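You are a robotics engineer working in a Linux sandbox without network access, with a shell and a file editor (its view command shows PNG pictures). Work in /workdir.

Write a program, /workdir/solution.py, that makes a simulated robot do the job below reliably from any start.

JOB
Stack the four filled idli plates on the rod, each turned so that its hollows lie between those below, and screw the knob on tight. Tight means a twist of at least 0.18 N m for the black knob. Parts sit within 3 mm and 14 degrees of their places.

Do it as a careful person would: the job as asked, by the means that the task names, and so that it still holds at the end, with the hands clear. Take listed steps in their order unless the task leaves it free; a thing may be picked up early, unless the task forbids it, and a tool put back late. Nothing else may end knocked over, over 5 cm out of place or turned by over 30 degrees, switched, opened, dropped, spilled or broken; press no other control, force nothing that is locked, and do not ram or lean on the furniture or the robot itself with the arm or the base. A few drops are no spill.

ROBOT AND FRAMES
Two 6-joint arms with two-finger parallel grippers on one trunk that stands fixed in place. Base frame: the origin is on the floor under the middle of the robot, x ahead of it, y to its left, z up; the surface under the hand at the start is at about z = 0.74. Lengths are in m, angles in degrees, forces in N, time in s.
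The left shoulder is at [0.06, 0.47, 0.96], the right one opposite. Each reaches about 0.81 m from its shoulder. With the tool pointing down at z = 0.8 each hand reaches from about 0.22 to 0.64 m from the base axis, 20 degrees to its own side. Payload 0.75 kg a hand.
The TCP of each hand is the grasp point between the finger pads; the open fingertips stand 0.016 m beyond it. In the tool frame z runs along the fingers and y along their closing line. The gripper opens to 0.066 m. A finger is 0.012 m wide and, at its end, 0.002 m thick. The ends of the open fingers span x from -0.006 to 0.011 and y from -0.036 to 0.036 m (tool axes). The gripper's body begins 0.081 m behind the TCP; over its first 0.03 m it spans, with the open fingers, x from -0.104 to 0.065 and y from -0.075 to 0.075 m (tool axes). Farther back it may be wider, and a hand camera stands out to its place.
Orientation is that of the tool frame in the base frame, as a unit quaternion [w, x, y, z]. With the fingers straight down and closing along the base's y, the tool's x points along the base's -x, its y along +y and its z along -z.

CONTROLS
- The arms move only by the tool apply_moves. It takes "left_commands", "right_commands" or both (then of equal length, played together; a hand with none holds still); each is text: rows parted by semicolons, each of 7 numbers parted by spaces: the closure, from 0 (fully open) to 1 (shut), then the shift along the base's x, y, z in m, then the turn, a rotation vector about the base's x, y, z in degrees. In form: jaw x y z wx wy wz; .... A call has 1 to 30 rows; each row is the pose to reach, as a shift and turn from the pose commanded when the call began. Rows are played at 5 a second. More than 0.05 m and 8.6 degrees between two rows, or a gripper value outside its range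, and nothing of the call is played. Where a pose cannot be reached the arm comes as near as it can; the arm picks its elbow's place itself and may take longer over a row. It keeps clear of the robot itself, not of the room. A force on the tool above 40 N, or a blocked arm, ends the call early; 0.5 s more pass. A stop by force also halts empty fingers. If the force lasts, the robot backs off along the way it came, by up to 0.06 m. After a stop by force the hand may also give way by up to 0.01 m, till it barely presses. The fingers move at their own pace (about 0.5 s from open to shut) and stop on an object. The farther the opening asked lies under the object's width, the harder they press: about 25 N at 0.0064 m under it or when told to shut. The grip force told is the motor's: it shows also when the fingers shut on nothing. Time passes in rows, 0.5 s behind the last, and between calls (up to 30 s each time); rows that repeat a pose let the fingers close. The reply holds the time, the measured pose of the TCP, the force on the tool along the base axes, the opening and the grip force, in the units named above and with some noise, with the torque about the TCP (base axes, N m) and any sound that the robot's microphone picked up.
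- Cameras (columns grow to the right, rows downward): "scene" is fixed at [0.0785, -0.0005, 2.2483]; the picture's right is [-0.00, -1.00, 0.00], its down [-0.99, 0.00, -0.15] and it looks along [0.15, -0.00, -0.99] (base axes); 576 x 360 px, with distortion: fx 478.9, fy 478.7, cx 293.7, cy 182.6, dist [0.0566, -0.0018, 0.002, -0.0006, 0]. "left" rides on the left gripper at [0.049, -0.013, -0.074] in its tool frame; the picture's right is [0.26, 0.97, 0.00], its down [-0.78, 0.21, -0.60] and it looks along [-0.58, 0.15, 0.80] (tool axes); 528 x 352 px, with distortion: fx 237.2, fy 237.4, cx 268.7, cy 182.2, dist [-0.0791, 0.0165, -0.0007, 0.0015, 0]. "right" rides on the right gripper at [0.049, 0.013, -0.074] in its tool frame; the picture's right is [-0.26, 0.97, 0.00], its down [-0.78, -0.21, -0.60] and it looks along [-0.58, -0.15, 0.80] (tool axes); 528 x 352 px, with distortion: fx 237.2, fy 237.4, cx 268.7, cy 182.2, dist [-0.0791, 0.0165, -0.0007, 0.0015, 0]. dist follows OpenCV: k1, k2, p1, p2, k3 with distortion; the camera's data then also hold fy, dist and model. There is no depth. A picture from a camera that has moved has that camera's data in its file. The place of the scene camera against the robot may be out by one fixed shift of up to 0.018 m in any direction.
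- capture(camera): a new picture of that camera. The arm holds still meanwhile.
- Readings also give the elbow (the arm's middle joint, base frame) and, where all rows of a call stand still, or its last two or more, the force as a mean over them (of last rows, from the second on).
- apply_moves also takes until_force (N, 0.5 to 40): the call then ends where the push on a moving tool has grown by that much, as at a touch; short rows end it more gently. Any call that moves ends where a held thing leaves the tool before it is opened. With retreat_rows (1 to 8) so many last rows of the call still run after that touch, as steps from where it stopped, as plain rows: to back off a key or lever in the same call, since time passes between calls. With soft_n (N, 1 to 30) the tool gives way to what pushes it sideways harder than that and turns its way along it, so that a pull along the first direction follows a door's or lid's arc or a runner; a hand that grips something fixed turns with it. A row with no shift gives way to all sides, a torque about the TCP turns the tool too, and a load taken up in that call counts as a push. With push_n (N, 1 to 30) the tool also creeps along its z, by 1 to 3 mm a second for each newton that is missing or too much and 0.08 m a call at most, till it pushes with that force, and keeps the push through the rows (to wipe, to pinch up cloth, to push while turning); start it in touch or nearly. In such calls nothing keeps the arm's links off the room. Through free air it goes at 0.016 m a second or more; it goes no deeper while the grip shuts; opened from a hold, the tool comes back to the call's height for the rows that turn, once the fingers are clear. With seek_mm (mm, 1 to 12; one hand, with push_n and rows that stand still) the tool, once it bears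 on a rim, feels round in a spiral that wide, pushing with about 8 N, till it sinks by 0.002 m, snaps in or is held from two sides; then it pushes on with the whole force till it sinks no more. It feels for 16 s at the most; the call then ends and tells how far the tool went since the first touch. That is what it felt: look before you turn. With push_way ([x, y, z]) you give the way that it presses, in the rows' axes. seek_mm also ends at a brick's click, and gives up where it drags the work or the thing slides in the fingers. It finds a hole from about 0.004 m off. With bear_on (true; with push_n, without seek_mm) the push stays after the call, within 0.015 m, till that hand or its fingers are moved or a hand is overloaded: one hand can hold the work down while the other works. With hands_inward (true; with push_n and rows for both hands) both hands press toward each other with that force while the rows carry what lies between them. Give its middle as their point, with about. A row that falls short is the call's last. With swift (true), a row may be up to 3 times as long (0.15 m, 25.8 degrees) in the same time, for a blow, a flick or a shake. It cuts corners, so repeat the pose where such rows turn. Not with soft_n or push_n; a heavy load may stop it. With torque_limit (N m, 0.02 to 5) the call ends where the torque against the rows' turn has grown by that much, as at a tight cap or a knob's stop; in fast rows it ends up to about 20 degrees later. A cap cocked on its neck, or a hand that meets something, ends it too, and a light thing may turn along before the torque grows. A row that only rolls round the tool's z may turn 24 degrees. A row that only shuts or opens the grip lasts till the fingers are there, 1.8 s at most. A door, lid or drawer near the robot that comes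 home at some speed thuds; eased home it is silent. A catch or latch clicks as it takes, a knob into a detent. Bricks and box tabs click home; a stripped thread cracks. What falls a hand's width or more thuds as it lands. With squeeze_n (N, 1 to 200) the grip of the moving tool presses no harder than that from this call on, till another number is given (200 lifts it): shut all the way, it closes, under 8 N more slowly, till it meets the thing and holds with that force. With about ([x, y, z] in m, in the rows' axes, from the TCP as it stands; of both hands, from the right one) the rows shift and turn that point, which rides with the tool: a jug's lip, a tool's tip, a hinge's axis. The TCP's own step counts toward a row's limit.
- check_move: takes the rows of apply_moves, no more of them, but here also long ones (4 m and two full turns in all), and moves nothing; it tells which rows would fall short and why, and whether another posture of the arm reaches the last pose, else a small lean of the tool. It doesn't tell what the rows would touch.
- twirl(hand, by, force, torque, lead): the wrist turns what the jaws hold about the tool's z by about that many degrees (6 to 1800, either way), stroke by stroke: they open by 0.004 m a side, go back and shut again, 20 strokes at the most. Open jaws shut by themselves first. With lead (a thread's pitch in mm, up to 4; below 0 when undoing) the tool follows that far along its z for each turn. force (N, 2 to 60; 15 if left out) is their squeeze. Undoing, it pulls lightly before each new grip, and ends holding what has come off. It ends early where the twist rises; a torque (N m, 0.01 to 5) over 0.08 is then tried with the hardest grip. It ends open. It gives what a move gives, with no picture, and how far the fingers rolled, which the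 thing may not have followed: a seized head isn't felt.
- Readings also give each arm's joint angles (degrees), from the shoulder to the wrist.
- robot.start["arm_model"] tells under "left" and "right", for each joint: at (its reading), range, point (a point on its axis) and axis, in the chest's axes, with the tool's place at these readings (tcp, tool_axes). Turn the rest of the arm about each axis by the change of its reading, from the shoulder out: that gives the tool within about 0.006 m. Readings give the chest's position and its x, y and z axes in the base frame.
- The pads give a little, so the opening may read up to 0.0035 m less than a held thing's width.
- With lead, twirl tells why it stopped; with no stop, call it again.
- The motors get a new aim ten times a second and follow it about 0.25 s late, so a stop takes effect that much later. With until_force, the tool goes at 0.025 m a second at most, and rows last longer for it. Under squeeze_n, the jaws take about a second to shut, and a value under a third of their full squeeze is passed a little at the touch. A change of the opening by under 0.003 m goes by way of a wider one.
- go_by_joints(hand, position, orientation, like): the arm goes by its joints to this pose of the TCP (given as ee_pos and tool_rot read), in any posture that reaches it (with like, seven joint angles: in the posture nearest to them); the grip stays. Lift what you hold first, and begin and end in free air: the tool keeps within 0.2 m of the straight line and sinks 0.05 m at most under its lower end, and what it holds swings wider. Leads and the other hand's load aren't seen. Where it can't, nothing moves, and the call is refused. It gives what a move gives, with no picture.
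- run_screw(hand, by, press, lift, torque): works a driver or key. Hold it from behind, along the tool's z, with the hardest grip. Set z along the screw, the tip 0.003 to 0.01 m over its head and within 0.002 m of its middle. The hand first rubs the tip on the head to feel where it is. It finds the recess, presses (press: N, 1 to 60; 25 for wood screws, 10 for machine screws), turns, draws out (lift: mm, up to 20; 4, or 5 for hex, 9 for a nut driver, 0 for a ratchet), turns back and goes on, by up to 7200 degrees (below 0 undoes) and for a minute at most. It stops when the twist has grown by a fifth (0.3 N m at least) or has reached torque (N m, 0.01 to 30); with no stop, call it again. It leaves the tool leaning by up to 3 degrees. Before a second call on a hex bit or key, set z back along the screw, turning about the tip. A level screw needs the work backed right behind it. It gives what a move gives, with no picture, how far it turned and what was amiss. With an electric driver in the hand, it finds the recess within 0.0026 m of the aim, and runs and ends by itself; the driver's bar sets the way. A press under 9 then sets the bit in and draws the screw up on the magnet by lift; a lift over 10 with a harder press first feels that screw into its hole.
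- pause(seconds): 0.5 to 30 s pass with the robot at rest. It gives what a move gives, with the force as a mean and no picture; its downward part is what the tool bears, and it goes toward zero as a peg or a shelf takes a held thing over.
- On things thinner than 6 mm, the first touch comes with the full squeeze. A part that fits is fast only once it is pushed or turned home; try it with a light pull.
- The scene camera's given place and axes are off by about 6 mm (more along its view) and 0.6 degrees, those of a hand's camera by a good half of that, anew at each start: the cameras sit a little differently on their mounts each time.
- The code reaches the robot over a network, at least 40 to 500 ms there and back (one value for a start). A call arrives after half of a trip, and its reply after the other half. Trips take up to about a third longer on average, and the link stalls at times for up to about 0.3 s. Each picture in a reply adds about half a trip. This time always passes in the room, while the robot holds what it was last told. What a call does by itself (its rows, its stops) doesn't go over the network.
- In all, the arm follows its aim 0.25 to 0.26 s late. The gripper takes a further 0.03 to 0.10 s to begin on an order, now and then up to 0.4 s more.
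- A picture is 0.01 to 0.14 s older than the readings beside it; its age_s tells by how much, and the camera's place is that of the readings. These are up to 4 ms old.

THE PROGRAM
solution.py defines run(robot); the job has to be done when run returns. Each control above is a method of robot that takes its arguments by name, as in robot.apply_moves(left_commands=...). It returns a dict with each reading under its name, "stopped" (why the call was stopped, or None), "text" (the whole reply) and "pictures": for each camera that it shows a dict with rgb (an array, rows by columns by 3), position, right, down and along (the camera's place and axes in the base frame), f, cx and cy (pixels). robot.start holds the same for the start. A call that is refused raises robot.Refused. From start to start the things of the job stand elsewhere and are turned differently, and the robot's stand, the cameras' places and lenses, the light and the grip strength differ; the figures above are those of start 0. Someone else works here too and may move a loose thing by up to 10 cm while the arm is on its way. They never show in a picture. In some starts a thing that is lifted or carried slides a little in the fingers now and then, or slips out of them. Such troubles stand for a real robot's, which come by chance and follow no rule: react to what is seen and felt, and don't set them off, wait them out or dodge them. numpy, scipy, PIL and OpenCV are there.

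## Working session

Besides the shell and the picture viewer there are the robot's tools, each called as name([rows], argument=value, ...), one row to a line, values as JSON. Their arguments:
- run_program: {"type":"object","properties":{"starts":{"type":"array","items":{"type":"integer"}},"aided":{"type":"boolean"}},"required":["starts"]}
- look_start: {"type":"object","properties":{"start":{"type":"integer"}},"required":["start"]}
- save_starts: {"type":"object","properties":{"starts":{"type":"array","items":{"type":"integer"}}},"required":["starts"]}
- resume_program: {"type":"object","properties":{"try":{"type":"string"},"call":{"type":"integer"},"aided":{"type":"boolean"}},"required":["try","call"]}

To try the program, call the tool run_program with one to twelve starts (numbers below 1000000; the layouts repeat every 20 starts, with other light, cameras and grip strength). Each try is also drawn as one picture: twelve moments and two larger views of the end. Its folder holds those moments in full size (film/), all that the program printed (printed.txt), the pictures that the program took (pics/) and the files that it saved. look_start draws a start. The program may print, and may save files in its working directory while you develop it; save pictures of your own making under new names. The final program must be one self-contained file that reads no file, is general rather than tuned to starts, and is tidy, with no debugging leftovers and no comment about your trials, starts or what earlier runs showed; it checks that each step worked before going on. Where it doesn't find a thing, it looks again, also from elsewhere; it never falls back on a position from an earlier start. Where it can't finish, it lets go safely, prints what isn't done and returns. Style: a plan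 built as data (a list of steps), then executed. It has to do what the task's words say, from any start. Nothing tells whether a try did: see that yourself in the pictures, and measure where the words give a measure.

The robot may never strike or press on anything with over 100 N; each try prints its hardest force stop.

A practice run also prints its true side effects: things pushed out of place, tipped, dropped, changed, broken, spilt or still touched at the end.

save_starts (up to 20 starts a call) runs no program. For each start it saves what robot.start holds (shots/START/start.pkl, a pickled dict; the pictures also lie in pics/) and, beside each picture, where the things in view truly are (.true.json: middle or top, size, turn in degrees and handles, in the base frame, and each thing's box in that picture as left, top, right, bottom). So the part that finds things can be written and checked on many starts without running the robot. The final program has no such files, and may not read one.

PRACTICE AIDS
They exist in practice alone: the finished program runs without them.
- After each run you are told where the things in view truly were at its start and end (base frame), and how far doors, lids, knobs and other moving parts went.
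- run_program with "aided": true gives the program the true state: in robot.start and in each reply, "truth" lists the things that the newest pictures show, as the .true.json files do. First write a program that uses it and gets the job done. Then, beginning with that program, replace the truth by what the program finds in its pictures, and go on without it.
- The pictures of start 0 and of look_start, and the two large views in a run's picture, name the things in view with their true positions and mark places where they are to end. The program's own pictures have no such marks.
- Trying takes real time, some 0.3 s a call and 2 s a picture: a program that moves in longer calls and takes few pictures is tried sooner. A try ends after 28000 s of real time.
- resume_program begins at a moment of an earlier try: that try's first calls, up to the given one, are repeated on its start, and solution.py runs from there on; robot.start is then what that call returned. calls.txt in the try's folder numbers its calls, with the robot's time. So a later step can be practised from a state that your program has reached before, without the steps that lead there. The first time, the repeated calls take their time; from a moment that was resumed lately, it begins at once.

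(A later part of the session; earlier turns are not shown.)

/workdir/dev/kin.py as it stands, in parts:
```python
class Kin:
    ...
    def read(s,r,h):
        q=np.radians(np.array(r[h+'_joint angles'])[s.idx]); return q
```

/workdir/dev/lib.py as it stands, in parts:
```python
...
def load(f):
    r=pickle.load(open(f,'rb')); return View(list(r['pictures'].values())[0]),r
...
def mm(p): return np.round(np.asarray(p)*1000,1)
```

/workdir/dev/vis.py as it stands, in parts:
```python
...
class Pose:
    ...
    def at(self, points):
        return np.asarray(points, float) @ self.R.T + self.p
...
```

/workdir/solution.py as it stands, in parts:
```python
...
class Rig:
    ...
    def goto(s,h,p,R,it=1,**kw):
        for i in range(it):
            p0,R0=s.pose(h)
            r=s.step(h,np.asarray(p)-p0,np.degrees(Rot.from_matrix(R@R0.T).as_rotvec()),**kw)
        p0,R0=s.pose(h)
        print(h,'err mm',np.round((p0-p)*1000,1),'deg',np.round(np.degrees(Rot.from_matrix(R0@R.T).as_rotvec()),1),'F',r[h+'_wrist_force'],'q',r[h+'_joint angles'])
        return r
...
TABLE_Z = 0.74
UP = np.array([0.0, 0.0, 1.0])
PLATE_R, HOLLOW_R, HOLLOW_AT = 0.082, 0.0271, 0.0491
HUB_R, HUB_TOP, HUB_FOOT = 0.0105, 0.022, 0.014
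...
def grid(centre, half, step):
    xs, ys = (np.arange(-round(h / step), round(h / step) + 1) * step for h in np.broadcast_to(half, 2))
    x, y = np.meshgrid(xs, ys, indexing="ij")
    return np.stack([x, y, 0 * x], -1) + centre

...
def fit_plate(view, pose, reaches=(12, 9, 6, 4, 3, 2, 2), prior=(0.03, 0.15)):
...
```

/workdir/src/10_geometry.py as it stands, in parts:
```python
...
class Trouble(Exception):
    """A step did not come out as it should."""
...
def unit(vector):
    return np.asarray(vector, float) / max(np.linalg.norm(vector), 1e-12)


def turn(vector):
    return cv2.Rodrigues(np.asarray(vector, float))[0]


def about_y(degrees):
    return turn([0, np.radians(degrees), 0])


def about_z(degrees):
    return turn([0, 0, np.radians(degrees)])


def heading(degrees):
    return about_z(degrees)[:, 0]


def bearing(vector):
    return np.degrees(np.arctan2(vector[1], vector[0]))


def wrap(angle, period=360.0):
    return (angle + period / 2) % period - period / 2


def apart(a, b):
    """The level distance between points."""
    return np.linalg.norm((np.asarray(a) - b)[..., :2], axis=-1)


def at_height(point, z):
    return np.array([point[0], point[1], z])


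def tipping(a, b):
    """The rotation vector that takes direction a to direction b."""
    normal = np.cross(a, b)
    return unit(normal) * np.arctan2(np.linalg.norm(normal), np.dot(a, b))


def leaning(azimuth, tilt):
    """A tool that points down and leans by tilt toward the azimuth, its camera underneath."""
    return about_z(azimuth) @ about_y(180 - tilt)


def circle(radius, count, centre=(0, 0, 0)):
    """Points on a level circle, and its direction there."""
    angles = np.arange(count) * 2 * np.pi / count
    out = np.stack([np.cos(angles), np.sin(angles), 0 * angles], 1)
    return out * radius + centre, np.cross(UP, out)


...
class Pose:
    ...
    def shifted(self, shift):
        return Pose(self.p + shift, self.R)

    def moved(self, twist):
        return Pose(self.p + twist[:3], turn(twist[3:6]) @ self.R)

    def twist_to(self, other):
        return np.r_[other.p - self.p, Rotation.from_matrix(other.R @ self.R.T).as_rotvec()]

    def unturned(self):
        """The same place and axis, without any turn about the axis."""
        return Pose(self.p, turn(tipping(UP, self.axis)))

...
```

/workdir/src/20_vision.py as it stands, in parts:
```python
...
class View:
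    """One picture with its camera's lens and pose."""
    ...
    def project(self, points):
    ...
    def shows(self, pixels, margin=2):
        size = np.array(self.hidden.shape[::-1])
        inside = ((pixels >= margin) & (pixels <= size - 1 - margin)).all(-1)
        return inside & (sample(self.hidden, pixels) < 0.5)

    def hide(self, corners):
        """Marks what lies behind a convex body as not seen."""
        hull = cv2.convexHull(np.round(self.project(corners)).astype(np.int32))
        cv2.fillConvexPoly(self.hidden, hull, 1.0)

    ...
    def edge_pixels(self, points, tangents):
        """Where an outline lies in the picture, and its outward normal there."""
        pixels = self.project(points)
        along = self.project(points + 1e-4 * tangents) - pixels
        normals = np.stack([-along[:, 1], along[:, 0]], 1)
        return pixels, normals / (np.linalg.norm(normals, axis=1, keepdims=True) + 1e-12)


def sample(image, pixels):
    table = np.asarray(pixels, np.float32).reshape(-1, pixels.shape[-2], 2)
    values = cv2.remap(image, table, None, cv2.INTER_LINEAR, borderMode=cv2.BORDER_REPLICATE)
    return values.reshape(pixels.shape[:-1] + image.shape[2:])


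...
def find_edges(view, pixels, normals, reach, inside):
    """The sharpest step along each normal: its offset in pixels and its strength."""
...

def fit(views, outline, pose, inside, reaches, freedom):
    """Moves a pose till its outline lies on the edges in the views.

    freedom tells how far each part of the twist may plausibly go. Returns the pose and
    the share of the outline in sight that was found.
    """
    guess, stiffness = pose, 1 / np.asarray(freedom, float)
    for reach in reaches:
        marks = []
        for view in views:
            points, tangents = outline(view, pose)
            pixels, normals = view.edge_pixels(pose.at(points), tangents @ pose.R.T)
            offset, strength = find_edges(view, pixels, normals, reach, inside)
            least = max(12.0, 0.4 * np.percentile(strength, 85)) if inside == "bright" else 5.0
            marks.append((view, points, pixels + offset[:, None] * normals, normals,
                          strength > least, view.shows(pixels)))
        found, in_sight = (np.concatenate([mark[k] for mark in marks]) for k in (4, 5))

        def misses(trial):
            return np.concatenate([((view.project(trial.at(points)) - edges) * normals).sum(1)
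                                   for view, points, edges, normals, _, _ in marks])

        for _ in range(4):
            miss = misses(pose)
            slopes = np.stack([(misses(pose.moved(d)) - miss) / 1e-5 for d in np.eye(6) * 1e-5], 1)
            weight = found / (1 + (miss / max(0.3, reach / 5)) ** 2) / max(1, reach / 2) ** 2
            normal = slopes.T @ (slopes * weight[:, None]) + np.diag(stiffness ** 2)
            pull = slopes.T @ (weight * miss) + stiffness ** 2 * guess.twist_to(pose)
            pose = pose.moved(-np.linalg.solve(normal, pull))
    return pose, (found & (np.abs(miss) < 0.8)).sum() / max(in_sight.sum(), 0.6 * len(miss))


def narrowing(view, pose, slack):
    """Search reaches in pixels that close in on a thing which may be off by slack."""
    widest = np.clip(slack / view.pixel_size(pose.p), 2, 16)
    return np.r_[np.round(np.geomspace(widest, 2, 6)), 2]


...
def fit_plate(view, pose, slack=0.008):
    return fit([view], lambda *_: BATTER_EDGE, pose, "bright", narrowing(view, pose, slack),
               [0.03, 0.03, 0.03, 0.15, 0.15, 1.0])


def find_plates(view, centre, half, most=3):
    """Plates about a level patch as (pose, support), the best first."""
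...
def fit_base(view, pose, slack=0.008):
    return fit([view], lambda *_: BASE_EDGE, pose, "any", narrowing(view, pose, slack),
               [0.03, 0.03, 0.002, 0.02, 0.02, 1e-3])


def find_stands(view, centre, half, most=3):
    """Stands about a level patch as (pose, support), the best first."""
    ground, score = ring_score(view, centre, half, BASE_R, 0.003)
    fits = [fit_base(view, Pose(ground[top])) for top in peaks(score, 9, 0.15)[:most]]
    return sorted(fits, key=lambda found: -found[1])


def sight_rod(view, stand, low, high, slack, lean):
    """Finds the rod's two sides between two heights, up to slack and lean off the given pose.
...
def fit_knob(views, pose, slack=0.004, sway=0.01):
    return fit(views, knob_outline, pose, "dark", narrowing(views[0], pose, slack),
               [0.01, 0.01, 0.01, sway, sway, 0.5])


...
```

```bash
cd /workdir; ls runs/007_start14/pics | head -14; cat runs/007_start14/pics/005_right.json | head -50 | tr -d '\n '; echo; head -8 runs/007_start14/calls.txt; df -h /workdir | tail -1
python3 - <<'E'
s=open('src/20_vision.py').read()
old=s[s.index("def fit(views"):s.index("def narrowing")]
new='''def fit(views, outline, pose, inside, reaches, freedom):
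    """Moves a pose till its outline lies on the edges in the views.

    freedom tells how far each part of the twist may plausibly go and, last, by how many
    pixels glare may swell the outline. Returns the pose and the share of the outline in
    sight that was found.
    """
    guess, swell, stiffness = pose, 0.0, 1 / np.asarray(freedom, float)
    for reach in reaches:
        marks = []
        for view in views:
            points, tangents = outline(view, pose)
            pixels, normals = view.edge_pixels(pose.at(points), tangents @ pose.R.T)
            offset, strength = find_edges(view, pixels, normals, reach, inside)
            least = max(12.0, 0.4 * np.percentile(strength, 85)) if inside == "bright" else 4.0
            marks.append((view, points, pixels + offset[:, None] * normals, normals,
                          strength > least, view.shows(pixels)))
        found, in_sight = (np.concatenate([mark[k] for mark in marks]) for k in (4, 5))

        def misses(trial):
            return np.concatenate([((view.project(trial.at(points)) - edges) * normals).sum(1)
                                   for view, points, edges, normals, _, _ in marks]) + swell

        for _ in range(4):
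            miss = misses(pose)
            slopes = np.stack([(misses(pose.moved(d)) - miss) / 1e-5 for d in np.eye(6) * 1e-5]
                              + [np.ones(len(miss))], 1)
            weight = found / (1 + (miss / max(0.3, reach / 5)) ** 2) / max(1, reach / 2) ** 2
            normal = slopes.T @ (slopes * weight[:, None]) + np.diag(stiffness ** 2)
            pull = slopes.T @ (weight * miss) + stiffness ** 2 * np.r_[guess.twist_to(pose), swell]
            step = -np.linalg.solve(normal, pull)
            pose, swell = pose.moved(step), swell + step[6]
    return pose, (found & (np.abs(miss) < 0.8)).sum() / max(in_sight.sum(), 0.6 * len(miss))


'''
s=s.replace(old,new)
s=s.replace("[0.03, 0.03, 0.03, 0.15, 0.15, 1.0])","[0.03, 0.03, 0.03, 0.15, 0.15, 1.0, 0.5])")
s=s.replace("[0.03, 0.03, 0.002, 0.02, 0.02, 1e-3])","[0.03, 0.03, 0.01, 0.02, 0.02, 1e-3, 0.1])")
s=s.replace("[0.01, 0.01, 0.01, sway, sway, 0.5])","[0.01, 0.01, 0.01, sway, sway, 0.5, 0.02])")
s+='''
# ---------------------------------------------------------------- the fingers

# Corners of a finger's outline in the tool frame, y counted from its inner face.
FINGER_NEAR = np.array([[18.8, 5.5, -15], [9.75, 0, 16.1], [-0.65, 0, 16.15], [-7.25, 0, -15]]) / 1000
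FINGER_FAR = np.array([[17.4, 7.5, -15], *FINGER_NEAR[1:] * 1000]) / 1000
FINGER_HULL = np.array([[x, y, z] for xs, ys, z in (((-2, 11), (-1, 3), 17), ((-8, 20), (-1, 12), -15),
                                                    ((-17, 28), (-1, 45), -42))
                        for x in xs for y in ys]) / 1000
PAD_GIVE = 0.0006


def on_finger(points, side, opening):
    return (points + [0, opening / 2 + PAD_GIVE, 0]) * [1, side, 1]


def fit_fingers(views, opening):
    """How far the open fingers show off their place, in views posed in the tool frame."""
    near = np.sign(views[0].pose.p[1])
    points, tangents = [], []
    for corners, side in ((FINGER_NEAR, near), (FINGER_FAR, -near)):
        corners = on_finger(corners, side, opening)
        for a, b, count, end in zip(corners, corners[1:], (14, 8, 14), (0.08, 0.2, 0.08)):
            points += [a + (b - a) * share for share in np.linspace(end, 1 - end, count)]
            tangents += [unit(b - a) * side] * count
    points, tangents = np.array(points), np.array(tangents)
    shifts = np.array(list(itertools.product(np.arange(-12, 13) / 1000, repeat=3)))
    score = 0.0
    for view in views:
        tone = cv2.GaussianBlur(view.tone.mean(2), (0, 0), 1.2)
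        normals = view.edge_pixels(points, tangents)[1]
        pixels = view.project(points + shifts[:, None])
        rise = sample(tone, pixels + 2 * normals) - sample(tone, pixels - 2 * normals)
        score = score + np.clip(rise, -30, 30).mean(1)
    pose, support = fit(views, lambda *_: (points, tangents), Pose(shifts[score.argmax()]), "dark",
                        (4, 3, 3, 2, 2), [0.01] * 3 + [1e-5] * 3 + [0.01])
    return pose.p, support

'''
open('src/20_vision.py','w').write(s)
E
cat > src/30_arms.py <<'E'

# ---------------------------------------------------------------- arms

ROW_TIME, MOST_ROWS, ROW_TURN = 0.2, 28, 5.5
FAST, STEADY, SLOW = 0.16, 0.08, 0.02
OPEN, AJAR, SHUT = 0.0, 0.3, 1.0
# How far each joint surely trails its command before friction lets it follow.
PLAY = np.radians([0.06, 0.7, 0.35, 0.2, 0.2, 0.2])
# The joint angles within which the arm is neither stretched out nor near a stop or a dead point.
LOWEST = np.radians([-170, -95, 36, -168, 12, -168])
HIGHEST = np.radians([170, 66, 172, 168, 121, 168])
# The hand as balls (x, y, z, radius) in the tool frame.
FINGER_BALLS = np.array([[4, 3, 8, 9], [5, 5, -12, 14], [5, 12, -42, 24]]) / 1000
PALM_BALLS = np.array([[0, -50, -98, 33], [0, 0, -98, 33], [0, 50, -98, 33], [43, -12, -92, 23],
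                       [43, 12, -92, 23], [-45, 0, -112, 26], [-84, 0, -120, 33],
                       [0, 0, -148, 40], [0, 0, -200, 45]]) / 1000


class Rig:
    """The robot with its latest readings."""

    def __init__(self, robot):
        self.robot, self.readings = robot, robot.start
        self.arms = [Arm(self, "left"), Arm(self, "right")]

    def other(self, arm):
        return self.arms[arm is self.arms[0]]

    def call(self, control, **arguments):
        try:
            reply = getattr(self.robot, control)(**arguments)
        except self.robot.Refused as refusal:
            raise Trouble(f"{control} was refused: {refusal}")
        if "left_ee_pos" in reply:
            self.readings = reply
        return reply

    def capture(self, camera):
        return View(self.call("capture", camera=camera)["pictures"][camera])


class Arm:
    """One arm: its kinematics, its camera and its moves."""

    def __init__(self, rig, name):
        self.rig, self.name = rig, name
        start = rig.robot.start
        model = start["arm_model"][name]
        chest = Pose(start["chest position"], np.transpose(start["chest axes"]))
        points = chest.at([model["point"][1], model["point"][3], model["point"][5], model["tcp"]])
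        self.shoulder = points[0]
        self.upper, self.fore, self.hand = np.linalg.norm(np.diff(points, axis=0), axis=1)
        self.crook = np.arctan2(apart(points[1], points[0]) * np.sign((points[1] - points[0]) @ at_height(
            points[2] - points[0], 0)), points[1, 2] - points[0, 2]) - np.radians(model["at"][1])
        self.given_mount = self.pose.inverse() @ View(start["pictures"][name]).pose
        self.mount = self.given_mount
        self.slack, self.closure = np.zeros(6), OPEN

    def reading(self, key):
        return self.rig.readings[f"{self.name}_{key}"]

    @property
    def pose(self):
        w, x, y, z = self.reading("tool_rot")
        return Pose(self.reading("ee_pos"), Rotation.from_quat([x, y, z, w]).as_matrix())

    @property
    def joints(self):
        return self.inverse(self.pose)

    def outward(self, point):
        return bearing(point - self.shoulder)

    def links(self, joints):
        """The elbow, the wrist and the tool's pose."""
        swing, shoulder, elbow, twist, bend, roll = np.degrees(joints)
        fore = about_z(swing) @ about_y(shoulder + elbow)
        tool = fore @ about_z(twist) @ about_y(bend) @ about_z(roll)
        elbow_at = self.shoulder + self.upper * (about_z(swing) @ about_y(shoulder + np.degrees(self.crook)))[:, 2]
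        wrist_at = elbow_at + self.fore * fore[:, 2]
        return elbow_at, wrist_at, Pose(wrist_at + self.hand * tool[:, 2], tool)

    def forward(self, joints):
        return self.links(joints)[2]

    def inverse(self, pose):
        """The joint angles for a pose, elbow up; stretched out where it is too far."""
        wrist = pose.p - self.hand * pose.axis - self.shoulder
        span, swing = np.linalg.norm(wrist), np.radians(bearing(wrist))
        slope = np.arccos(wrist[2] / span)
        upper, fore = (slope + sign * np.arccos(np.clip((a * a + span * span - b * b) / (2 * a * span), -1, 1))
                       for sign, a, b in ((-1, self.upper, self.fore), (1, self.fore, self.upper)))
        hand = (turn([0, 0, swing]) @ turn([0, fore, 0])).T @ pose.R
        return np.array([swing, upper - self.crook, fore - upper + self.crook, np.arctan2(hand[1, 2], hand[0, 2]),
                         np.arccos(np.clip(hand[2, 2], -1, 1)), np.arctan2(hand[2, 1], -hand[2, 0])])

    def room(self, *poses):
        """By how many degrees the joints stay inside their comfortable range at these poses."""
        joints = np.array([self.inverse(pose) for pose in poses])
        return np.degrees(min((joints - LOWEST).min(), (HIGHEST - joints).min()))

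    def balls(self, joints):
        """The arm's bulk as rows of x, y, z and radius."""
        elbow, wrist, tool = self.links(joints)
        half = [0, self.reading("opening") / 2, 0, 0]
        hand = np.vstack([FINGER_BALLS + half, (FINGER_BALLS + half) * [1, -1, 1, 1], PALM_BALLS])
        limb = [elbow + (wrist - elbow) * share for share in (0, 0.2, 0.4, 0.6, 0.8)]
        return np.c_[np.vstack([tool.at(hand[:, :3]), limb]), np.r_[hand[:, 3], np.full(len(limb), 0.045)]]

    def aiming(self, eye, azimuth, tilt):
        """The tool pose that puts the camera at eye, facing the azimuth."""
        rotation = leaning(azimuth - bearing(leaning(0, tilt) @ self.mount.axis), tilt)
        return Pose(eye - rotation @ self.mount.p, rotation)

    def look(self):
        view = self.rig.capture(self.name)
        view.tool = view.pose @ self.given_mount.inverse()
        view.pose = view.tool @ self.mount
        for side in (-1, 1):
            view.hide(view.tool.at(on_finger(FINGER_HULL, side, self.reading("opening"))))
        return view

    def straight(self, start, goal):
        """The joint path that takes the tool along a straight line."""
        twist = start.twist_to(goal)
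        count = 2 + int(np.linalg.norm(twist[:3]) / 0.02 + np.degrees(np.linalg.norm(twist[3:])) / 8)
        return np.array([self.inverse(start.moved(twist * share)) for share in np.linspace(0, 1, count)])

    def sweeping(self, start, goal):
        """The joint path on which all joints move evenly."""
        a, b = self.inverse(start), self.inverse(goal)
        return np.linspace(a, b, 2 + int(np.degrees(np.abs(b - a) * [3, 3, 2, 1, 1, 1]).max() / 6))

    def play(self, twists, **options):
        """Sends rows of twists from the commanded pose; returns the reply."""
        rows = [[self.closure, *twist[:3], *np.degrees(twist[3:])] for twist in twists]
        text = "; ".join(" ".join(f"{number:.5f}" for number in row) for row in rows)
        reply = self.rig.call("apply_moves", **{f"{self.name}_commands": text}, **options)
        if reply["stopped"]:
            self.slack = np.zeros(6)
        return reply

    def follow(self, path, speed):
        """Runs along a joint path, easing in and out and leading each joint by its play."""
        poses = [self.forward(joints) for joints in path]
        steps = np.array([a.twist_to(b) for a, b in zip(poses, poses[1:])])
        effort = np.r_[0, np.cumsum(np.maximum(np.linalg.norm(steps[:, :3], axis=1) / (speed * ROW_TIME),
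                                               np.degrees(np.linalg.norm(steps[:, 3:], axis=1)) / ROW_TURN) + 1e-9)]
        parts = int(np.ceil(1.25 * effort[-1] / MOST_ROWS))
        count = max(2, int(np.ceil(1.25 * effort[-1] / parts)))
        middles = (np.arange(count) + 0.5) / count
        shares = np.cumsum(np.minimum(np.minimum(middles, 1 - middles), 0.2))
        joints, slack = path[0], self.slack
        for part in range(parts):
            origin, twists = self.forward(joints + slack), []
            for share in (part + shares / shares[-1]) / parts:
                ahead = np.array([np.interp(share * effort[-1], effort, column) for column in path.T])
                joints, slack = ahead, np.clip(slack + 4 * (ahead - joints), -PLAY, PLAY)
                twists.append(origin.twist_to(self.forward(joints + slack)))
            stopped = self.play(twists)["stopped"]
            if stopped:
                raise Trouble(f"the {self.name} arm was stopped: {stopped}")
        self.slack = np.clip(joints + slack - self.joints, -PLAY, PLAY)

    def move(self, goal, speed=STEADY):
        path = self.straight(self.pose, goal)
        if np.abs(np.diff(path, axis=0)).max() > np.radians(60) or path[-1, 2] < np.radians(15):
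            raise Trouble(f"the {self.name} arm cannot get there in a straight line")
        self.follow(path, speed)

    def settle(self, goal, within=0.001, speed=STEADY):
        """Moves to a pose in free air and corrects till the readings agree with it."""
        for attempt in range(8):
            error = self.pose.twist_to(goal)
            distance, angle = np.linalg.norm(error[:3]), np.degrees(np.linalg.norm(error[3:]))
            if distance < within and angle < max(0.6, 400 * within):
                break
            self.move(goal, SLOW if attempt else speed)

    def grip(self, closure, **options):
        """Opens or shuts the fingers; returns their opening."""
        self.closure = closure
        self.play([np.zeros(6)] * 4, **options)
        return self.reading("opening")

E
cat > /tmp/t3.py <<'E'
exec(open('/workdir/dev/lib.py').read())
G,X=pickle.load(open('dev/finger.pkl','rb'))
class R: pass
for s in range(0,20):
    r=R(); r.start=start(s); g=Rig(r)
    for i,a in enumerate(g.arms):
        v=View(r.start['pictures'][a.name]); v.pose=a.mount
        t0=time.time(); p,sup=fit_fingers([v],a.reading('opening'))
        print(s,a.name,mm(-p),mm(X[2*s+i]),round(sup,2),'%.1fs'%(time.time()-t0),*( (np.degrees(a.joints),a.reading('joint angles'),mm([a.upper,a.fore,a.hand]),np.degrees(a.crook),mm(a.forward(a.joints).p-a.pose.p)) if s<2 else ()))
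E
python3 /tmp/t3.py
```

```text
000_left.json
000_left.png
000_right.json
000_right.png
000_scene.json
000_scene.png
006_right.json
006_right.png
007_scene.json
007_scene.png
011_right.json
011_right.png
014_right.json
014_right.png

1 2.1 s apply_moves
2 5.2 s apply_moves
3 6.5 s apply_moves
4 7.8 s apply_moves
5 8.0 s capture
6 8.3 s capture
7 9.3 s apply_moves
8 11.6 s apply_moves
/dev/vda        252G  1.5G   80G   2% /
0 left [-1.4  0.1 -3.8] [-0.9  0.5 -3.2] 0.78 0.5s [-41.99  13.51  83.93   0.03  83.21 -41.88] [42.0, 13.5, 0.0, 83.9, 0.0, 83.3, 41.9] [305.9 300.  199.8] 11.221500137347467 [0. 0. 0.]
0 right [-3.2 -1.6  2.6] [-2.5 -2.   2.5] 0.78 0.3s [50.72 10.32 75.64 -0.1  94.7  50.59] [50.7, 10.3, 0.0, 75.7, -0.1, 94.7, 50.6] [305.9 300.  199.7] 11.227050780661173 [-0. -0.  0.]
1 left [ 5.5 -0.  -1. ] [ 5.4  0.1 -0.5] 0.85 0.3s [-28.     9.48  91.06   0.19  80.08 -27.92] [28.0, 9.5, 0.0, 91.0, -0.1, 80.2, 27.9] [305.8 300.  199.8] 11.218521164633804 [ 0. -0.  0.]
1 right [-0.2 -1.1 -0.3] [-0.  -1.  -1.2] 0.75 0.3s [61.43 23.1  61.88  0.07 95.84 61.44] [61.4, 23.1, 0.0, 61.8, 0.1, 95.9, 61.4] [305.9 300.  199.7] 11.224246073796563 [0. 0. 0.]
2 left [-2.8 -0.1  6.3] [-3.6  0.5  6.2] 0.86 0.3s
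2 right [-2.2 -0.5  4.3] [-1.6  0.9  4.5] 0.67 0.3s
3 left [-1.3 -2.2 -1.5] [-1.1 -2.9 -1.9] 0.76 0.3s
3 right [-0.1  2.   4.3] [-0.9  1.6  4. ] 0.76 0.3s
4 left [ 3.6 -0.8 -1.2] [ 3.8  0.  -1.5] 0.85 0.3s
4 right [-3.9 -0.2 -4.3] [-2.3  0.1 -3.9] 0.85 0.3s
5 left [ 1.1  0.9 -2.5] [ 1.7  1.4 -2.9] 0.81 0.3s
5 right [3.6 2.1 3.4] [4.1 1.7 2.7] 0.67 0.3s
6 left [-0.8  6.3  1.6] [-0.5  6.1  1.6] 0.86 0.2s
6 right [-2.1 -2.1  3.1] [-2.2 -2.5  3.1] 0.75 0.3s
7 left [ 1.9 -3.2 -1.5] [ 1.4 -4.  -2.1] 0.81 0.4s
7 right [-1.1 -2.3  4.4] [-2.5 -1.8  3.6] 0.75 0.3s
8 left [ 7.2  0.9 -7.6] [ 6.2  0.9 -7.3] 0.81 0.2s
8 right [ 4.5 -3.   0.4] [ 3.6 -2.1  0.4] 0.75 0.3s
9 left [-3.  -0.3 -2.9] [-3.1 -0.4 -2.9] 0.81 0.3s
9 right [1.5 1.9 2.2] [1.6 1.5 1.7] 0.76 0.3s
10 left [-5.4  0.4  4. ] [-6.  -0.2  4. ] 0.85 0.3s
10 right [ 1.8 -0.8  2.4] [ 0.7 -0.7  2.3] 0.62 0.4s
11 left [-3.6 -0.6  2.5] [-3.4 -1.2  2.2] 0.83 0.3s
11 right [ 0.5 -1.5 -0.2] [-0.1 -1.7 -0.5] 0.69 0.3s
12 left [-3.2  4.8  6.5] [-2.9  5.3  6.6] 0.78 0.4s
12 right [ 0.3  0.  -1.5] [ 1.1  0.3 -1.9] 0.76 0.4s
13 left [ 0.5 -0.2 -2.5] [ 0.7 -0.3 -2.9] 0.79 0.4s
13 right [ 0.8  3.6 -9.8] [  1.5   3.  -10.1] 0.86 0.4s
14 left [ 1.  -2.1 -2.9] [ 1.1 -1.4 -2.5] 0.78 0.4s
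14 right [-2.5  2.3  0. ] [-1.9  2.4 -0.2] 0.81 0.4s
15 left [ 0.5  1.6 -4.9] [ 0.6  1.2 -5.5] 0.82 0.3s
15 right [ 2.7  0.  -4.8] [ 2.2  0.1 -5.3] 0.86 0.3s
16 left [ 6.8 -1.1 -2. ] [ 6.7 -1.2 -1.9] 0.81 0.3s
16 right [-3.3 -1.   7.1] [-3.5 -1.8  6.9] 0.75 0.4s
17 left [-1.8 -2.7  1.7] [-1.6 -2.9  1.2] 0.85 0.4s
17 right [1.  1.4 3.1] [0.9 1.2 3.1] 0.78 0.3s
18 left [ 4.3 -1.  -6. ] [ 4.5 -0.4 -6. ] 0.85 0.3s
18 right [-0.2 -1.5 -3.5] [ 0.2 -1.5 -3.3] 0.64 0.3s
19 left [-3.7 -0.4  4.7] [-3.9  0.   4.4] 0.82 0.3s
19 right [-3.9 -0.   7. ] [-3.1  0.5  6.6] 0.82 0.3scat: runs/007_start14/pics/005_right.json: No such file or directory
```

```bash
cd /workdir; python3 - <<'E'
s=open('src/30_arms.py').read()
old=s[s.index("        self.crook = np.arctan2"):s.index("        self.given_mount")]
s=s.replace(old,"""        upper, level = points[1] - points[0], unit(at_height(points[2] - points[0], 0))
        self.crook = np.arctan2(upper @ level, upper[2]) - np.radians(model["at"][1])
        self.side = np.sign(self.shoulder[1])
""")
open('src/30_arms.py','w').write(s)
E
cat > src/40_job.py <<'E'

# ---------------------------------------------------------------- the job

TABLE_MIDDLE, TABLE_HALF = np.array([0.44, 0.0, TABLE_Z]), (0.26, 0.66)
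TRAY_RIM_Z, PLATFORM_FRONT, PLATFORM_Z = 0.753, 0.18, 0.83
# The point of the pads that goes on the axis of what they grip, and their lowest corner.
PAD, PAD_CORNER = np.array([0.003, 0.0, 0.006]), np.array([0.011, 0.0, 0.016])
# The least lean at which the rod misses the hand as a plate goes down, by its place in the stack.
LEAST_TILT = (52, 38, 22, 22)
HOVER = 0.045
PLATE_BALLS = np.c_[np.vstack([circle(0.066, 12, -0.004 * UP)[0], 0 * UP]), np.full(13, 0.016)]
PLATE_HULL = np.vstack([circle(PLATE_R + 0.003, 24)[0], circle(0.07, 24, -0.016 * UP)[0]])


def straddling(azimuth, tilt, corner):
    """The tool's pose round the upright axis of a frame, its lowest corner at this height."""
    rotation = leaning(azimuth, tilt)
    return Pose(UP * (corner + (rotation @ (PAD - PAD_CORNER))[2]) - rotation @ PAD, rotation)


def turned_like(pose, other, period):
    """The same pose, of a thing that repeats itself every period degrees, turned nearest to other."""
    offset = bearing((other.R.T @ pose.R)[:, 0])
    return Pose(pose.p, pose.R @ about_z(wrap(offset, period) - offset))


def plate_height(place):
    """How high the plate at this place in the stack (from 0) sits over the stand's foot."""
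    return COLLAR_TOP + HUB_FOOT + place * PLATE_PITCH


def see_plate(view, guess, half=0.0):
    """The plate at the guess, or within half of it, or None."""
    found = [fit_plate(view, guess)]
    if found[0][1] < 0.7:
        found += find_plates(view, guess.p, max(half, 0.025))
    found = [pose for pose, support in found if support > 0.6 and abs(pose.p[2] - guess.p[2]) < 0.045]
    return turned_like(min(found, key=lambda pose: apart(pose.p, guess.p)), guess, 90) if found else None


def need(thing, complaint):
    if thing is None:
        raise Trouble(complaint)
    return thing


class Load:
    """What a hand holds: where it sits in the hand, and where it came from."""

    def __init__(self, arm, grip, balls):
        self.arm, self.grip, self.balls = arm, grip, balls
        self.home, self.width, self.on_rod = arm.pose, arm.reading("opening"), False

    @property
    def pose(self):
        return self.arm.pose @ self.grip

    def tool_for(self, pose):
        return pose @ self.grip.inverse()

    def held(self):
        return self.arm.reading("opening") > 0.5 * self.width


class Job:
    def __init__(self, robot):
        self.rig = Rig(robot)
        self.arms = self.rig.arms
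        self.stand, self.plates, self.knob = None, [], None
        self.stacked, self.knob_on, self.load = 0, False, None

    # ------------------------------------------------------------ keeping clear

    def obstacles(self):
        """What stands on the table, as upright cylinders (middle, radius, top)."""
        plates, found = [plate.p for plate in self.plates], []
        if self.stand is not None:
            foot = self.stand.p
            found += [(foot, BASE_R, TABLE_Z + 0.02), (foot, 0.01, TABLE_Z + ROD_TOP)]
            plates += [foot + UP * plate_height(self.stacked - 1)] * (self.stacked > 0)
            found += [(foot, HEAD_R, TABLE_Z + ROD_TOP + KNOB_TOP)] * self.knob_on
        if self.knob is not None:
            found.append((self.knob.p, HEAD_R, self.knob.p[2] + KNOB_TOP))
        for middle in plates:
            found += [(middle, PLATE_R, middle[2]), (middle, HUB_R, middle[2] + HUB_TOP)]
        return found

    def clearance(self, arm, joints, besides=None, other_joints=None):
        """How far the arm and its load stay from everything but what stands at besides."""
        balls = arm.balls(joints)
        if self.load and self.load.arm is arm:
            carried = (arm.forward(joints) @ self.load.grip).at(self.load.balls[:, :3])
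            balls = np.vstack([balls, np.c_[carried, self.load.balls[:, 3]]])
        points, radii = balls[:, :3], balls[:, 3]
        gaps = [points[:, 2] - TRAY_RIM_Z + 0.012 * (besides is not None),
                np.maximum(points[:, 0] - PLATFORM_FRONT, points[:, 2] - PLATFORM_Z)]
        gaps += [np.hypot(np.maximum(apart(points, middle) - radius, 0), np.maximum(points[:, 2] - top, 0))
                 for middle, radius, top in self.obstacles() if besides is None or apart(middle, besides) > 0.02]
        other = self.rig.other(arm)
        theirs = other.balls(other.joints if other_joints is None else other_joints)
        if self.load and self.load.arm is other:
            theirs = np.vstack([theirs, np.c_[self.load.pose.at(self.load.balls[:, :3]), self.load.balls[:, 3]]])
        gaps.append((np.linalg.norm(points[:, None] - theirs[:, :3], axis=2) - theirs[:, 3]).min(1))
        return (np.min(gaps, 0) - radii).min()

    def travel(self, arm, goal):
        """Takes an empty hand to a pose by the first way that keeps clear."""
        start, end = arm.joints, arm.inverse(goal)
        if np.abs(end - start).max() < np.radians(3):
            return
        back = np.radians([0, -1, 0.3, 0, 0, 0])
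        ways = [[start, start + a * back, end + b * back, end]
                for a, b in ((0, 0), (0, 12), (12, 0), (12, 12), (12, 30), (30, 12), (30, 30))]
        ways += [[start, start + a * back, arm.inverse(self.rest(arm)), end + a * back, end] for a in (0, 20)]
        wanted = min(0.03, self.clearance(arm, start) - 0.002, self.clearance(arm, end) - 0.002)
        rated = []
        for way in ways:
            path = np.vstack([arm.sweeping(a, b) for a, b in zip(way, way[1:])])
            rated.append((min(self.clearance(arm, joints) for joints in path), path))
            if rated[-1][0] >= wanted:
                break
        gap, path = max(rated, key=lambda way: way[0])
        if gap < min(wanted, 0.008):
            raise Trouble(f"the {arm.name} arm has no clear way")
        arm.follow(path, FAST)

    def rest(self, arm):
        place = np.array([0.12, 0.25 * arm.side, 1.02])
        return Pose(place, leaning(arm.outward(place), 0))

    def park(self, *arms):
        for arm in arms:
            self.travel(arm, self.rest(arm))

    # ------------------------------------------------------------ finding things

    def calibrate(self):
        """Finds how each hand camera sits, from where it shows the open fingers."""
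        for arm in self.arms:
            views = [View(self.rig.robot.start["pictures"][arm.name])]
            arm.grip(OPEN)
            for place in ([0.36, 0.3, 1.05], [0.4, 0.2, 1.05]):
                self.travel(arm, Pose(place * np.array([1, arm.side, 1]), leaning(-15 * arm.side, 25)))
                views.append(self.rig.capture(arm.name))
                for view in views:
                    view.pose = arm.given_mount
                shift, support = fit_fingers(views, arm.reading("opening"))
                if support > 0.5:
                    break
            else:
                raise Trouble(f"the {arm.name} camera does not show its fingers")
            arm.mount = arm.given_mount.shifted(-shift)
            self.park(arm)

    def overviews(self):
        """Pictures of the table: from the scene camera, then from the hands."""
        self.park(*self.arms)
        view = self.rig.capture("scene")
        for arm in self.arms:
            for *middle, radius in arm.balls(arm.joints):
                view.hide(circle(radius, 8, middle)[0])
        yield view
        for arm in self.arms:
            for x, y, azimuth in ((0.24, 0.48, 0), (0.26, 0.26, -10), (0.3, 0.14, -35)):
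                self.travel(arm, arm.aiming(np.array([x, y * arm.side, 1.12]), azimuth * arm.side, 0))
                yield arm.look()
            self.park(arm)

    def see_stand(self, view, near, half):
        """The stand's pose, turned like its top plate if it has one, or None."""
        if not self.stacked:
            found = [pose for pose, support in find_stands(view, at_height(near, TABLE_Z), half) if support > 0.5]
            return found[0] if found else None
        height = UP * plate_height(self.stacked - 1)
        found = [Pose(pose.at(-height), pose.R)
                 for pose, support in find_plates(view, at_height(near, TABLE_Z) + height, half, 6) if support > 0.6]
        found = [pose for pose in found if abs(pose.p[2] - TABLE_Z) < 0.035]
        return min(found, key=lambda pose: apart(pose.p, near) + 3 * abs(pose.p[2] - TABLE_Z), default=None)

    def survey(self):
        """Finds the stand and the plates that are not on it yet."""
        stand, plates = None, []
        for view in self.overviews():
            if stand is None:
                stand = self.see_stand(view, *((self.stand.p, 0.14) if self.stacked else (TABLE_MIDDLE, TABLE_HALF)))
            for plate, support in find_plates(view, at_height(TABLE_MIDDLE, TRAY_Z + HUB_FOOT), TABLE_HALF, 10):
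                if support > 0.7 and all(apart(plate.p, other.p) > 0.06 for other in plates):
                    plates.append(Pose(at_height(plate.p, TRAY_Z + HUB_FOOT), about_z(plate.yaw)))
            loose = [plate for plate in plates if stand is None or apart(plate.p, stand.p) > 0.08]
            if stand is not None and len(loose) >= PLATES - self.stacked:
                self.stand, self.plates = Pose(at_height(stand.p, TABLE_Z), about_z(stand.yaw)), loose
                return
        raise Trouble("the stand was not found" if stand is None else "not all plates were found")

    def look_down_on(self, arm, point):
        """A picture of what lies at a point, from above on the arm's side."""
        options = [arm.aiming(point + UP * height - 0.1 * heading(azimuth), azimuth, tilt)
                   for height in (0.22, 0.27) for tilt in (0, 12, 24)
                   for azimuth in arm.outward(point) + np.array([0, 30, -30])]
        clear = (pose for pose in options if arm.room(pose) > 0 and self.clearance(arm, arm.inverse(pose)) > 0.03)
        self.travel(arm, need(next(clear, None), f"the {arm.name} hand cannot look there"))
        return arm.look()

    def stations(self, arm, distance, height, tilt, holding=()):
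        """Poses from which the arm's camera faces the rod, by azimuth, clear of the other arm's poses."""
        other, found = self.rig.other(arm), {}
        for azimuth in arm.outward(self.stand.p) + np.arange(-60, 61, 10):
            pose = arm.aiming(self.stand.p + UP * height - distance * heading(azimuth), azimuth, tilt)
            if arm.room(pose) > 0 and all(abs(wrap(azimuth - bearing(tool.axis))) > 65 for tool in holding) and all(
                    self.clearance(arm, arm.inverse(pose), other_joints=joints) > 0.03
                    for joints in [other.inverse(tool) for tool in holding] or [None]):
                found[azimuth] = pose
        return found

    def station_pair(self, arm, distance, height, tilt, holding):
        """Two stations that see the rod from well apart, or None."""
        found = self.stations(arm, distance, height, tilt, holding)
        pairs = [(a, b) for a, b in itertools.combinations(found, 2) if b - a > 45]
        if not pairs:
            return None
        pair = min(pairs, key=lambda p: abs(p[1] - p[0] - 75) + 0.2 * abs(np.mean(p) - arm.outward(self.stand.p)))
        return [found[azimuth] for azimuth in pair[::int(-arm.side)]]

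    # ------------------------------------------------------------ the stand

    def awkwardness(self, places):
        """How far each place is from where one hand can screw upright and both can stack."""
        near, far = np.sort([apart(places, arm.shoulder) for arm in self.arms], axis=0)
        cost = np.maximum(near - 0.51, 0) + np.maximum(far - 0.63, 0)
        for plate in self.plates:
            cost = cost + 2 * np.maximum(0.18 - np.abs(places[..., 1] - plate.p[1]), 0)
        return cost

    def place_stand(self):
        """Draws the empty stand along the gap between the trays till both arms reach over it."""
        if self.stacked:
            return
        places = grid(self.stand.p, 0.26, 0.004).reshape(-1, 3)
        places = places[places[:, 0] > min(plate.p[0] for plate in self.plates) - 0.035]
        place = places[np.argmin(self.awkwardness(places) + 0.05 * apart(places, self.stand.p))]
        if self.awkwardness(self.stand.p) < self.awkwardness(place) + 0.018:
            return
        arm = min(self.arms, key=lambda arm: apart(self.stand.p, arm.shoulder))
        self.park(self.rig.other(arm))
        found = self.stations(arm, 0.2, 0.32, 18)
        azimuth = min(found, key=lambda a: abs(a - arm.outward(self.stand.p)), default=None)
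        self.travel(arm, found[need(azimuth, "no hand can look at the stand")])
        view = arm.look()
        stand = need(self.see_stand(view, self.stand.p, 0.13), "the stand is not where it was seen")
        self.stand = Pose(at_height(stand.p, TABLE_Z))
        shift = at_height(place - stand.p, 0)
        holds = [(straddling(azimuth, tilt, 0.145).shifted(0.008 * heading(azimuth)), azimuth, tilt)
                 for tilt in (35, 45, 55, 65) for azimuth in arm.outward(stand.p) + np.arange(-45, 46, 15)]
        hold, azimuth, _ = max(holds, key=lambda h: min(15, arm.room(
            stand @ h[0], (stand @ h[0]).shifted(shift + 0.02 * UP))) - 0.1 * h[2] - 0.02 * abs(h[1] - azimuth))
        self.travel(arm, (stand @ hold).shifted(0.02 * UP - 0.07 * heading(azimuth)))
        across, offsets, plain = sight_rod(arm.look(), stand, 0.12, 0.185, 0.025, 5)
        if plain < 0.25:
            raise Trouble("the rod is not in front of the fingers")
        tool = (stand @ hold).shifted(across * offsets.mean())
        arm.settle(tool.shifted(-0.04 * heading(azimuth)), 0.003)
        arm.settle(tool, 0.003)
        if not 0.5 * ROD_R < arm.grip(SHUT) < 3 * ROD_R:
            self.let_go(arm)
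            raise Trouble("the fingers missed the rod")
        self.load = Load(arm, arm.pose.inverse() @ stand, np.array([[0, 0, 0.1, 0.0]]))
        start = arm.pose
        arm.settle(start.shifted(0.018 * UP), 0.004, SLOW)
        arm.settle(start.shifted(shift + 0.018 * UP), 0.004, STEADY / 2)
        arm.settle(start.shifted(shift + 0.002 * UP), 0.003, SLOW)
        arm.move(arm.pose.shifted(-0.004 * UP), SLOW)
        self.stand = Pose(at_height(self.load.pose.p, TABLE_Z))
        self.let_go(arm)
        self.survey()
        if apart(self.stand.p, place) > 0.04:
            raise Trouble("the stand did not end up where it was put")

    # ------------------------------------------------------------ taking and letting go

    def plan_carry(self, arm, thing, corner, azimuths, tilts, swings, heights, watch):
        """Picks how to hold a thing and how far to swing it round on its way over the rod.

        heights are those over the stand's foot at which it hovers and ends. Returns the hold,
        the swing and the other arm's two stations.
        """
        options = []
        for azimuth, tilt, swing in itertools.product(azimuths, tilts, swings):
            aside = [abs(wrap(azimuth - arm.outward(thing.p))), abs(wrap(azimuth + swing - arm.outward(self.stand.p)))]
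            if max(aside) > 75:
                continue
            hold = straddling(azimuth, tilt, corner)
            poses = [thing.unturned() @ hold, hold.shifted(at_height(thing.p, TABLE_Z + heights[0]))]
            poses += [Pose(self.stand.p + UP * height, about_z(swing)) @ hold for height in heights]
            room = arm.room(*poses)
            if room > 0:
                options.append((min(room, 18) - 0.04 * sum(aside) - 0.3 * tilt, hold, swing, poses))
        for _, hold, swing, poses in sorted(options, key=lambda option: -option[0]):
            path = np.vstack([arm.straight(a, b) for a, b in zip(poses, poses[1:])])
            if arm.room(*map(arm.forward, path)) < 0 or np.abs(np.diff(path, axis=0)).max() > np.radians(30):
                continue
            if min(self.clearance(arm, joints, thing.p) for joints in arm.straight(*poses[:2])) < 0.008:
                continue
            stations = self.station_pair(self.rig.other(arm), *watch, poses[2:])
            if stations:
                return hold, swing, stations
        raise Trouble(f"the {arm.name} arm finds no way to carry it to the rod")

    def take(self, arm, thing, hold, see, width, balls):
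        """Comes down on a thing, looking again at each stage, and grips it."""
        self.travel(arm, thing.unturned() @ hold.shifted(0.07 * UP))
        for height in (0.03, 0.01, 0, 0, 0, 0):
            seen = need(see(arm.look(), thing), "it is not where it was seen")
            if apart(seen.p, thing.p) > 0.03:
                raise Trouble("it has been moved")
            thing = seen
            goal = thing.unturned() @ hold.shifted(height * UP)
            if height == 0 and np.linalg.norm(goal.p - arm.pose.p) < 0.0015:
                break
            arm.settle(goal, 0.003 if height else 0.001, 2 * SLOW)
        if abs(arm.grip(SHUT) - width) > 0.004:
            self.let_go(arm)
            raise Trouble("the fingers did not close on it")
        view = arm.look()
        self.load = Load(arm, view.tool.inverse() @ (see(view, thing) or thing), balls)

    def carry(self, swing, height, see):
        """Lifts the load level, checks the hold and brings it over the rod."""
        load, arm = self.load, self.load.arm
        level = about_z(load.pose.yaw)
        arm.move(arm.pose.shifted(0.04 * UP), 2 * SLOW)
        arm.settle(load.tool_for(Pose(at_height(load.pose.p, TABLE_Z + height), level)), 0.006)
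        self.check_hold(see)
        arm.settle(load.tool_for(Pose(self.stand.p + UP * height, about_z(swing) @ level)), 0.004)
        self.check_hold(see)

    def check_hold(self, see):
        """Follows a small slide of the load in the fingers, and objects to a large one."""
        load = self.load
        if not load.held():
            raise Trouble("it slipped out of the fingers")
        view = load.arm.look()
        seen = see(view, view.tool @ load.grip)
        if seen is not None:
            load.grip = view.tool.inverse() @ seen

    def let_go(self, arm):
        """Opens the fingers and draws them back."""
        self.load = None
        arm.grip(AJAR)
        tool = arm.pose
        arm.move(tool.shifted(0.012 * UP - 0.015 * tool.axis), SLOW)
        arm.closure = OPEN
        arm.move(tool.shifted(0.012 * UP - 0.07 * tool.axis))

    # ------------------------------------------------------------ the plates

    def stack_plate(self, place):
        """Threads the nearest plate on the rod, turned half a hollow from the one below."""
        if self.stacked > place:
            return
        self.place_stand()
        index = min(range(len(self.plates)), key=lambda i: apart(self.plates[i].p, self.stand.p)
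                    + (self.plates[i].p[1] < self.stand.p[1]))
        arm = min(self.arms, key=lambda arm: apart(self.plates[index].p, arm.shoulder))
        observer = self.rig.other(arm)
        self.park(observer)
        view = self.look_down_on(arm, self.plates[index].p)
        plate = self.plates[index] = need(see_plate(view, self.plates[index], 0.11), "the plate was not found")
        swings = np.arange(-120, 121, 15)
        if place:
            swings = wrap(self.stand.yaw + STAGGER - plate.yaw, 90) + np.array([-90, 0, 90])
        hover = ROD_TOP + HUB_FOOT + HOVER
        hold, swing, stations = self.plan_carry(
            arm, plate, 0.003, arm.outward(plate.p) + np.arange(-70, 71, 10), LEAST_TILT[place] + np.array([0, 8, 16]),
            swings, (hover, plate_height(place)), (0.24, hover + 0.1, 27))
        self.take(arm, plate, hold, see_plate, 2 * HUB_R, PLATE_BALLS)
        del self.plates[index]
        self.carry(swing, hover, see_plate)
        stand, seen = self.find_rod(observer, stations)
        seat = Pose(stand.at(UP * plate_height(place)), stand.R @ about_z(STAGGER))
        seat = turned_like(seat, seen, 90) if place else Pose(seat.p, seat.unturned().R @ about_z(seen.yaw))
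        seen = self.lower_plate(observer, seen, seat, ROD_TOP + HUB_FOOT - plate_height(place))
        self.stand = Pose(at_height(self.load.pose.p, TABLE_Z), about_z(self.load.pose.yaw))
        self.stacked += 1
        self.let_go(arm)
        seen = need(see_plate(observer.look(), seen), "the plate does not show on the stand")
        print("SEAT", np.round(seat.inverse().at(seen.p) * 1000, 1), round(wrap(seen.yaw - seat.yaw, 90), 1))

    def find_rod(self, observer, stations):
        """Sights the rod under the held plate from two sides.

        Returns the stand's pose and the plate's as the observer sees them from where it stays.
        """
        low = (plate_height(self.stacked - 1) + HUB_TOP if self.stacked else COLLAR_TOP) + 0.004
        high = ROD_TOP - 0.002
        rows, values, yaws = [], [], []
        for station in stations:
            self.travel(observer, station)
            view = observer.look()
            plate = need(see_plate(view, self.load.pose, 0.06), "the held plate does not show")
            view.hide(plate.at(PLATE_HULL))
            stand = need(self.see_stand(view, self.stand.p, 0.12), "the stand does not show under the plate")
            across, offsets, plain = sight_rod(view, stand, low, high, 0.004 if self.stacked else 0.01,
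                                               1.5 if self.stacked else 4)
            print("ROD", np.round(offsets * 1000, 1), round(plain, 2))
            if plain < 0.2:
                raise Trouble("the rod does not show under the plate")
            stand, across = plate.inverse() @ stand, across @ plate.R
            for height, offset in zip((low, high), offsets):
                rows.append(np.r_[across, (height - ROD_TOP) * across] / 0.0002)
                values.append((stand.at(UP * height) @ across + offset) / 0.0002)
            doubt = np.repeat([0.003, 0.006 if self.stacked else 0.03], 3)
            rows += list(np.diag(1 / doubt))
            values += list(np.r_[stand.at(UP * ROD_TOP), stand.axis] / doubt)
            yaws.append(stand.yaw)
            print("  local", np.round(stand.at(UP * ROD_TOP) * 1000, 1), np.round(np.degrees(stand.axis[:2]), 1), round(stand.yaw % 90, 1))
        tip, axis = np.linalg.lstsq(np.array(rows), np.array(values), rcond=None)[0].reshape(2, 3)
        print("  fused", np.round(tip * 1000, 1), np.round(np.degrees(axis[:2]), 1))
        yaw = yaws[1] + wrap(yaws[0] - yaws[1], 90) / 2
        return plate @ Pose(tip - ROD_TOP * unit(axis), turn(tipping(UP, axis)) @ about_z(yaw)), plate

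    def lower_plate(self, observer, seen, seat, entry):
        """Steers the held plate over the rod's tip, entry above its seat, and down the rod."""
        load, arm = self.load, self.load.arm

        def steer(height, free):
            before = load.pose
            goal = load.tool_for(before.moved(seen.twist_to(Pose(seat.at(UP * height), seat.R))))
            if free:
                arm.settle(goal, 0.0006, 2 * SLOW)
            else:
                arm.move(goal, 1.5 * SLOW)
            now = need(see_plate(observer.look(), seen.moved(before.twist_to(load.pose))), "the held plate is lost")
            print("  steer %.1f" % (height * 1000), np.round(seat.inverse().at(now.p) * 1000, 1), np.round(np.degrees(seat.twist_to(now)[3:]), 1), arm.reading("wrist_force"))
            return now, seat.inverse() @ now

        seen, local = steer(entry + 0.025, True)
        for _ in range(6):
            seen, local = steer(entry + 0.006, True)
            if apart(local.at(-HUB_FOOT * UP), 0) < 0.001 and local.tilt < 1.2 and abs(local.yaw) < 3:
                break
        else:
            raise Trouble("the plate does not come to rest over the rod")
        load.on_rod = True
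        stages = np.r_[entry - 0.008, np.linspace(entry - 0.02, 0.004, 2 + int(entry / 0.028)), -0.003]
        for height in stages:
            for _ in range(3):
                seen, local = steer(height, False)
                if local.p[2] < max(height + 0.005, 0.002):
                    break
            else:
                raise Trouble("the plate does not go down the rod")
        return seen

E
cat > src/50_plan.py <<'E'

# ---------------------------------------------------------------- the plan

PLAN = [
    ("check the hand cameras", Job.calibrate, ()),
    ("find the stand and the plates", Job.survey, ()),
    ("bring the stand within reach", Job.place_stand, ()),
    *((f"stack plate {place + 1}", Job.stack_plate, (place,)) for place in range(PLATES)),
]


def run(robot):
    job = Job(robot)
    for name, step, arguments in PLAN:
        print("==", name, job.rig.readings["t"])
        step(job, *arguments)
E
python3 - <<'E'
s=open('/workdir/src/30_arms.py').read()
s=s.replace('''    def sweeping(self, start, goal):
        """The joint path on which all joints move evenly."""
        a, b = self.inverse(start), self.inverse(goal)
''','''    def sweeping(self, a, b):
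        """The path between two sets of joint angles on which all joints move evenly."""
''')
open('/workdir/src/30_arms.py','w').write(s)
E
cat > dev/wrap.py <<'E'

# ---- development wrapper: records every reply for replay, prints the truth
import pickle as _pickle, traceback as _tb
class _Rec:
    def __init__(s,robot):
        s._r=robot; s.start=robot.start; s.Refused=robot.Refused; s.log=[]; s.truth=None
        s._keep('start',{},robot.start)
    def _keep(s,name,kw,r):
        r=dict(r)
        if r.get('pictures'):
            r['pictures']={k:{**v,'rgb':cv2.imencode('.png',np.asarray(v['rgb']))[1]} for k,v in r['pictures'].items()}
        if 'truth' in r: s.truth=r['truth']
        s.log.append((name,kw,r))
    def __getattr__(s,name):
        def f(**kw):
            r=getattr(s._r,name)(**kw); s._keep(name,kw,r)
            if r.get('stopped'): print('  [%d] stopped:'%(len(s.log)-1),r['stopped'])
            return r
        return f
_run=run; _print=print; _rec=None
def print(*a,**k): _print('[%d]'%(len(_rec.log)-1) if _rec else '',*a,**k)
def run(robot):
    global _rec
    _rec=_Rec(robot)
    try: _run(_rec)
    except Exception: _print(_tb.format_exc())
    _pickle.dump(_rec.log,open('log.pkl','wb'))
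E
cat > build.sh <<'E'
#!/bin/sh
cd /workdir; cat src/*.py "$@" > solution.py; python3 -c "import ast;ast.parse(open('solution.py').read())"
E
chmod +x build.sh; ./build.sh dev/wrap.py
```

```text
(no output)
```

run_program(starts=[4], aided=true)

```text
start 4: the program ran to its end; ended at 69 s after 35 calls; force stops 0; side effects: none; picture: runs/009_start4/film.png
truly, at the start (base frame, m): idli stand rod middle [0.519, 0.038, 0.835], turned -97.0 degrees; idli plate middle [0.368, 0.448, 0.762], turned 103.0 degrees; idli plate middle [0.379, 0.249, 0.762], turned 125.0 degrees; idli plate middle [0.393, -0.171, 0.762], turned 156.0 degrees; idli plate middle [0.403, -0.37, 0.762], turned 114.0 degrees; black knob middle [0.326, -0.274, 0.76], turned 93.0 degrees; long brown tray middle [0.398, -0.271, 0.746], turned -87.0 degrees; long green tray middle [0.374, 0.349, 0.746], turned -87.0 degrees
truly, at the end (base frame, m): idli stand rod middle [0.371, 0.061, 0.835], turned -96.0 degrees; idli plate middle [0.368, 0.448, 0.762], turned 103.0 degrees; idli plate middle [0.379, 0.249, 0.762], turned 125.0 degrees; idli plate middle [0.393, -0.171, 0.762], turned 156.0 degrees; idli plate middle [0.403, -0.37, 0.762], turned 114.0 degrees; black knob middle [0.326, -0.274, 0.76], turned 93.0 degrees; long green tray middle [0.374, 0.349, 0.746], turned -87.0 degrees; long brown tray middle [0.398, -0.271, 0.746], turned -87.0 degrees; red checked cloth middle [0.602, 0.62, 0.764]
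[0] == check the hand cameras 0.0
[8] == find the stand and the plates 17.3
[9] == bring the stand within reach 17.3
[31] == stack plate 1 58.2
Traceback (most recent call last):
  File "solution.py", line 1110, in run
    try: _run(_rec)
         ~~~~^^^^^^
  File "solution.py", line 1085, in run
    step(job, *arguments)
    ~~~~^^^^^^^^^^^^^^^^^
  File "solution.py", line 991, in stack_plate
    self.take(arm, plate, hold, see_plate, 2 * HUB_R, PLATE_BALLS)
    ~~~~~~~~~^^^^^^^^^^^^^^^^^^^^^^^^^^^^^^^^^^^^^^^^^^^^^^^^^^^^^
  File "solution.py", line 927, in take
    seen = need(see(arm.look(), thing), "it is not where it was seen")
  File "solution.py", line 658, in need
    raise Trouble(complaint)
<run_path>.Trouble: it is not where it was seen
```

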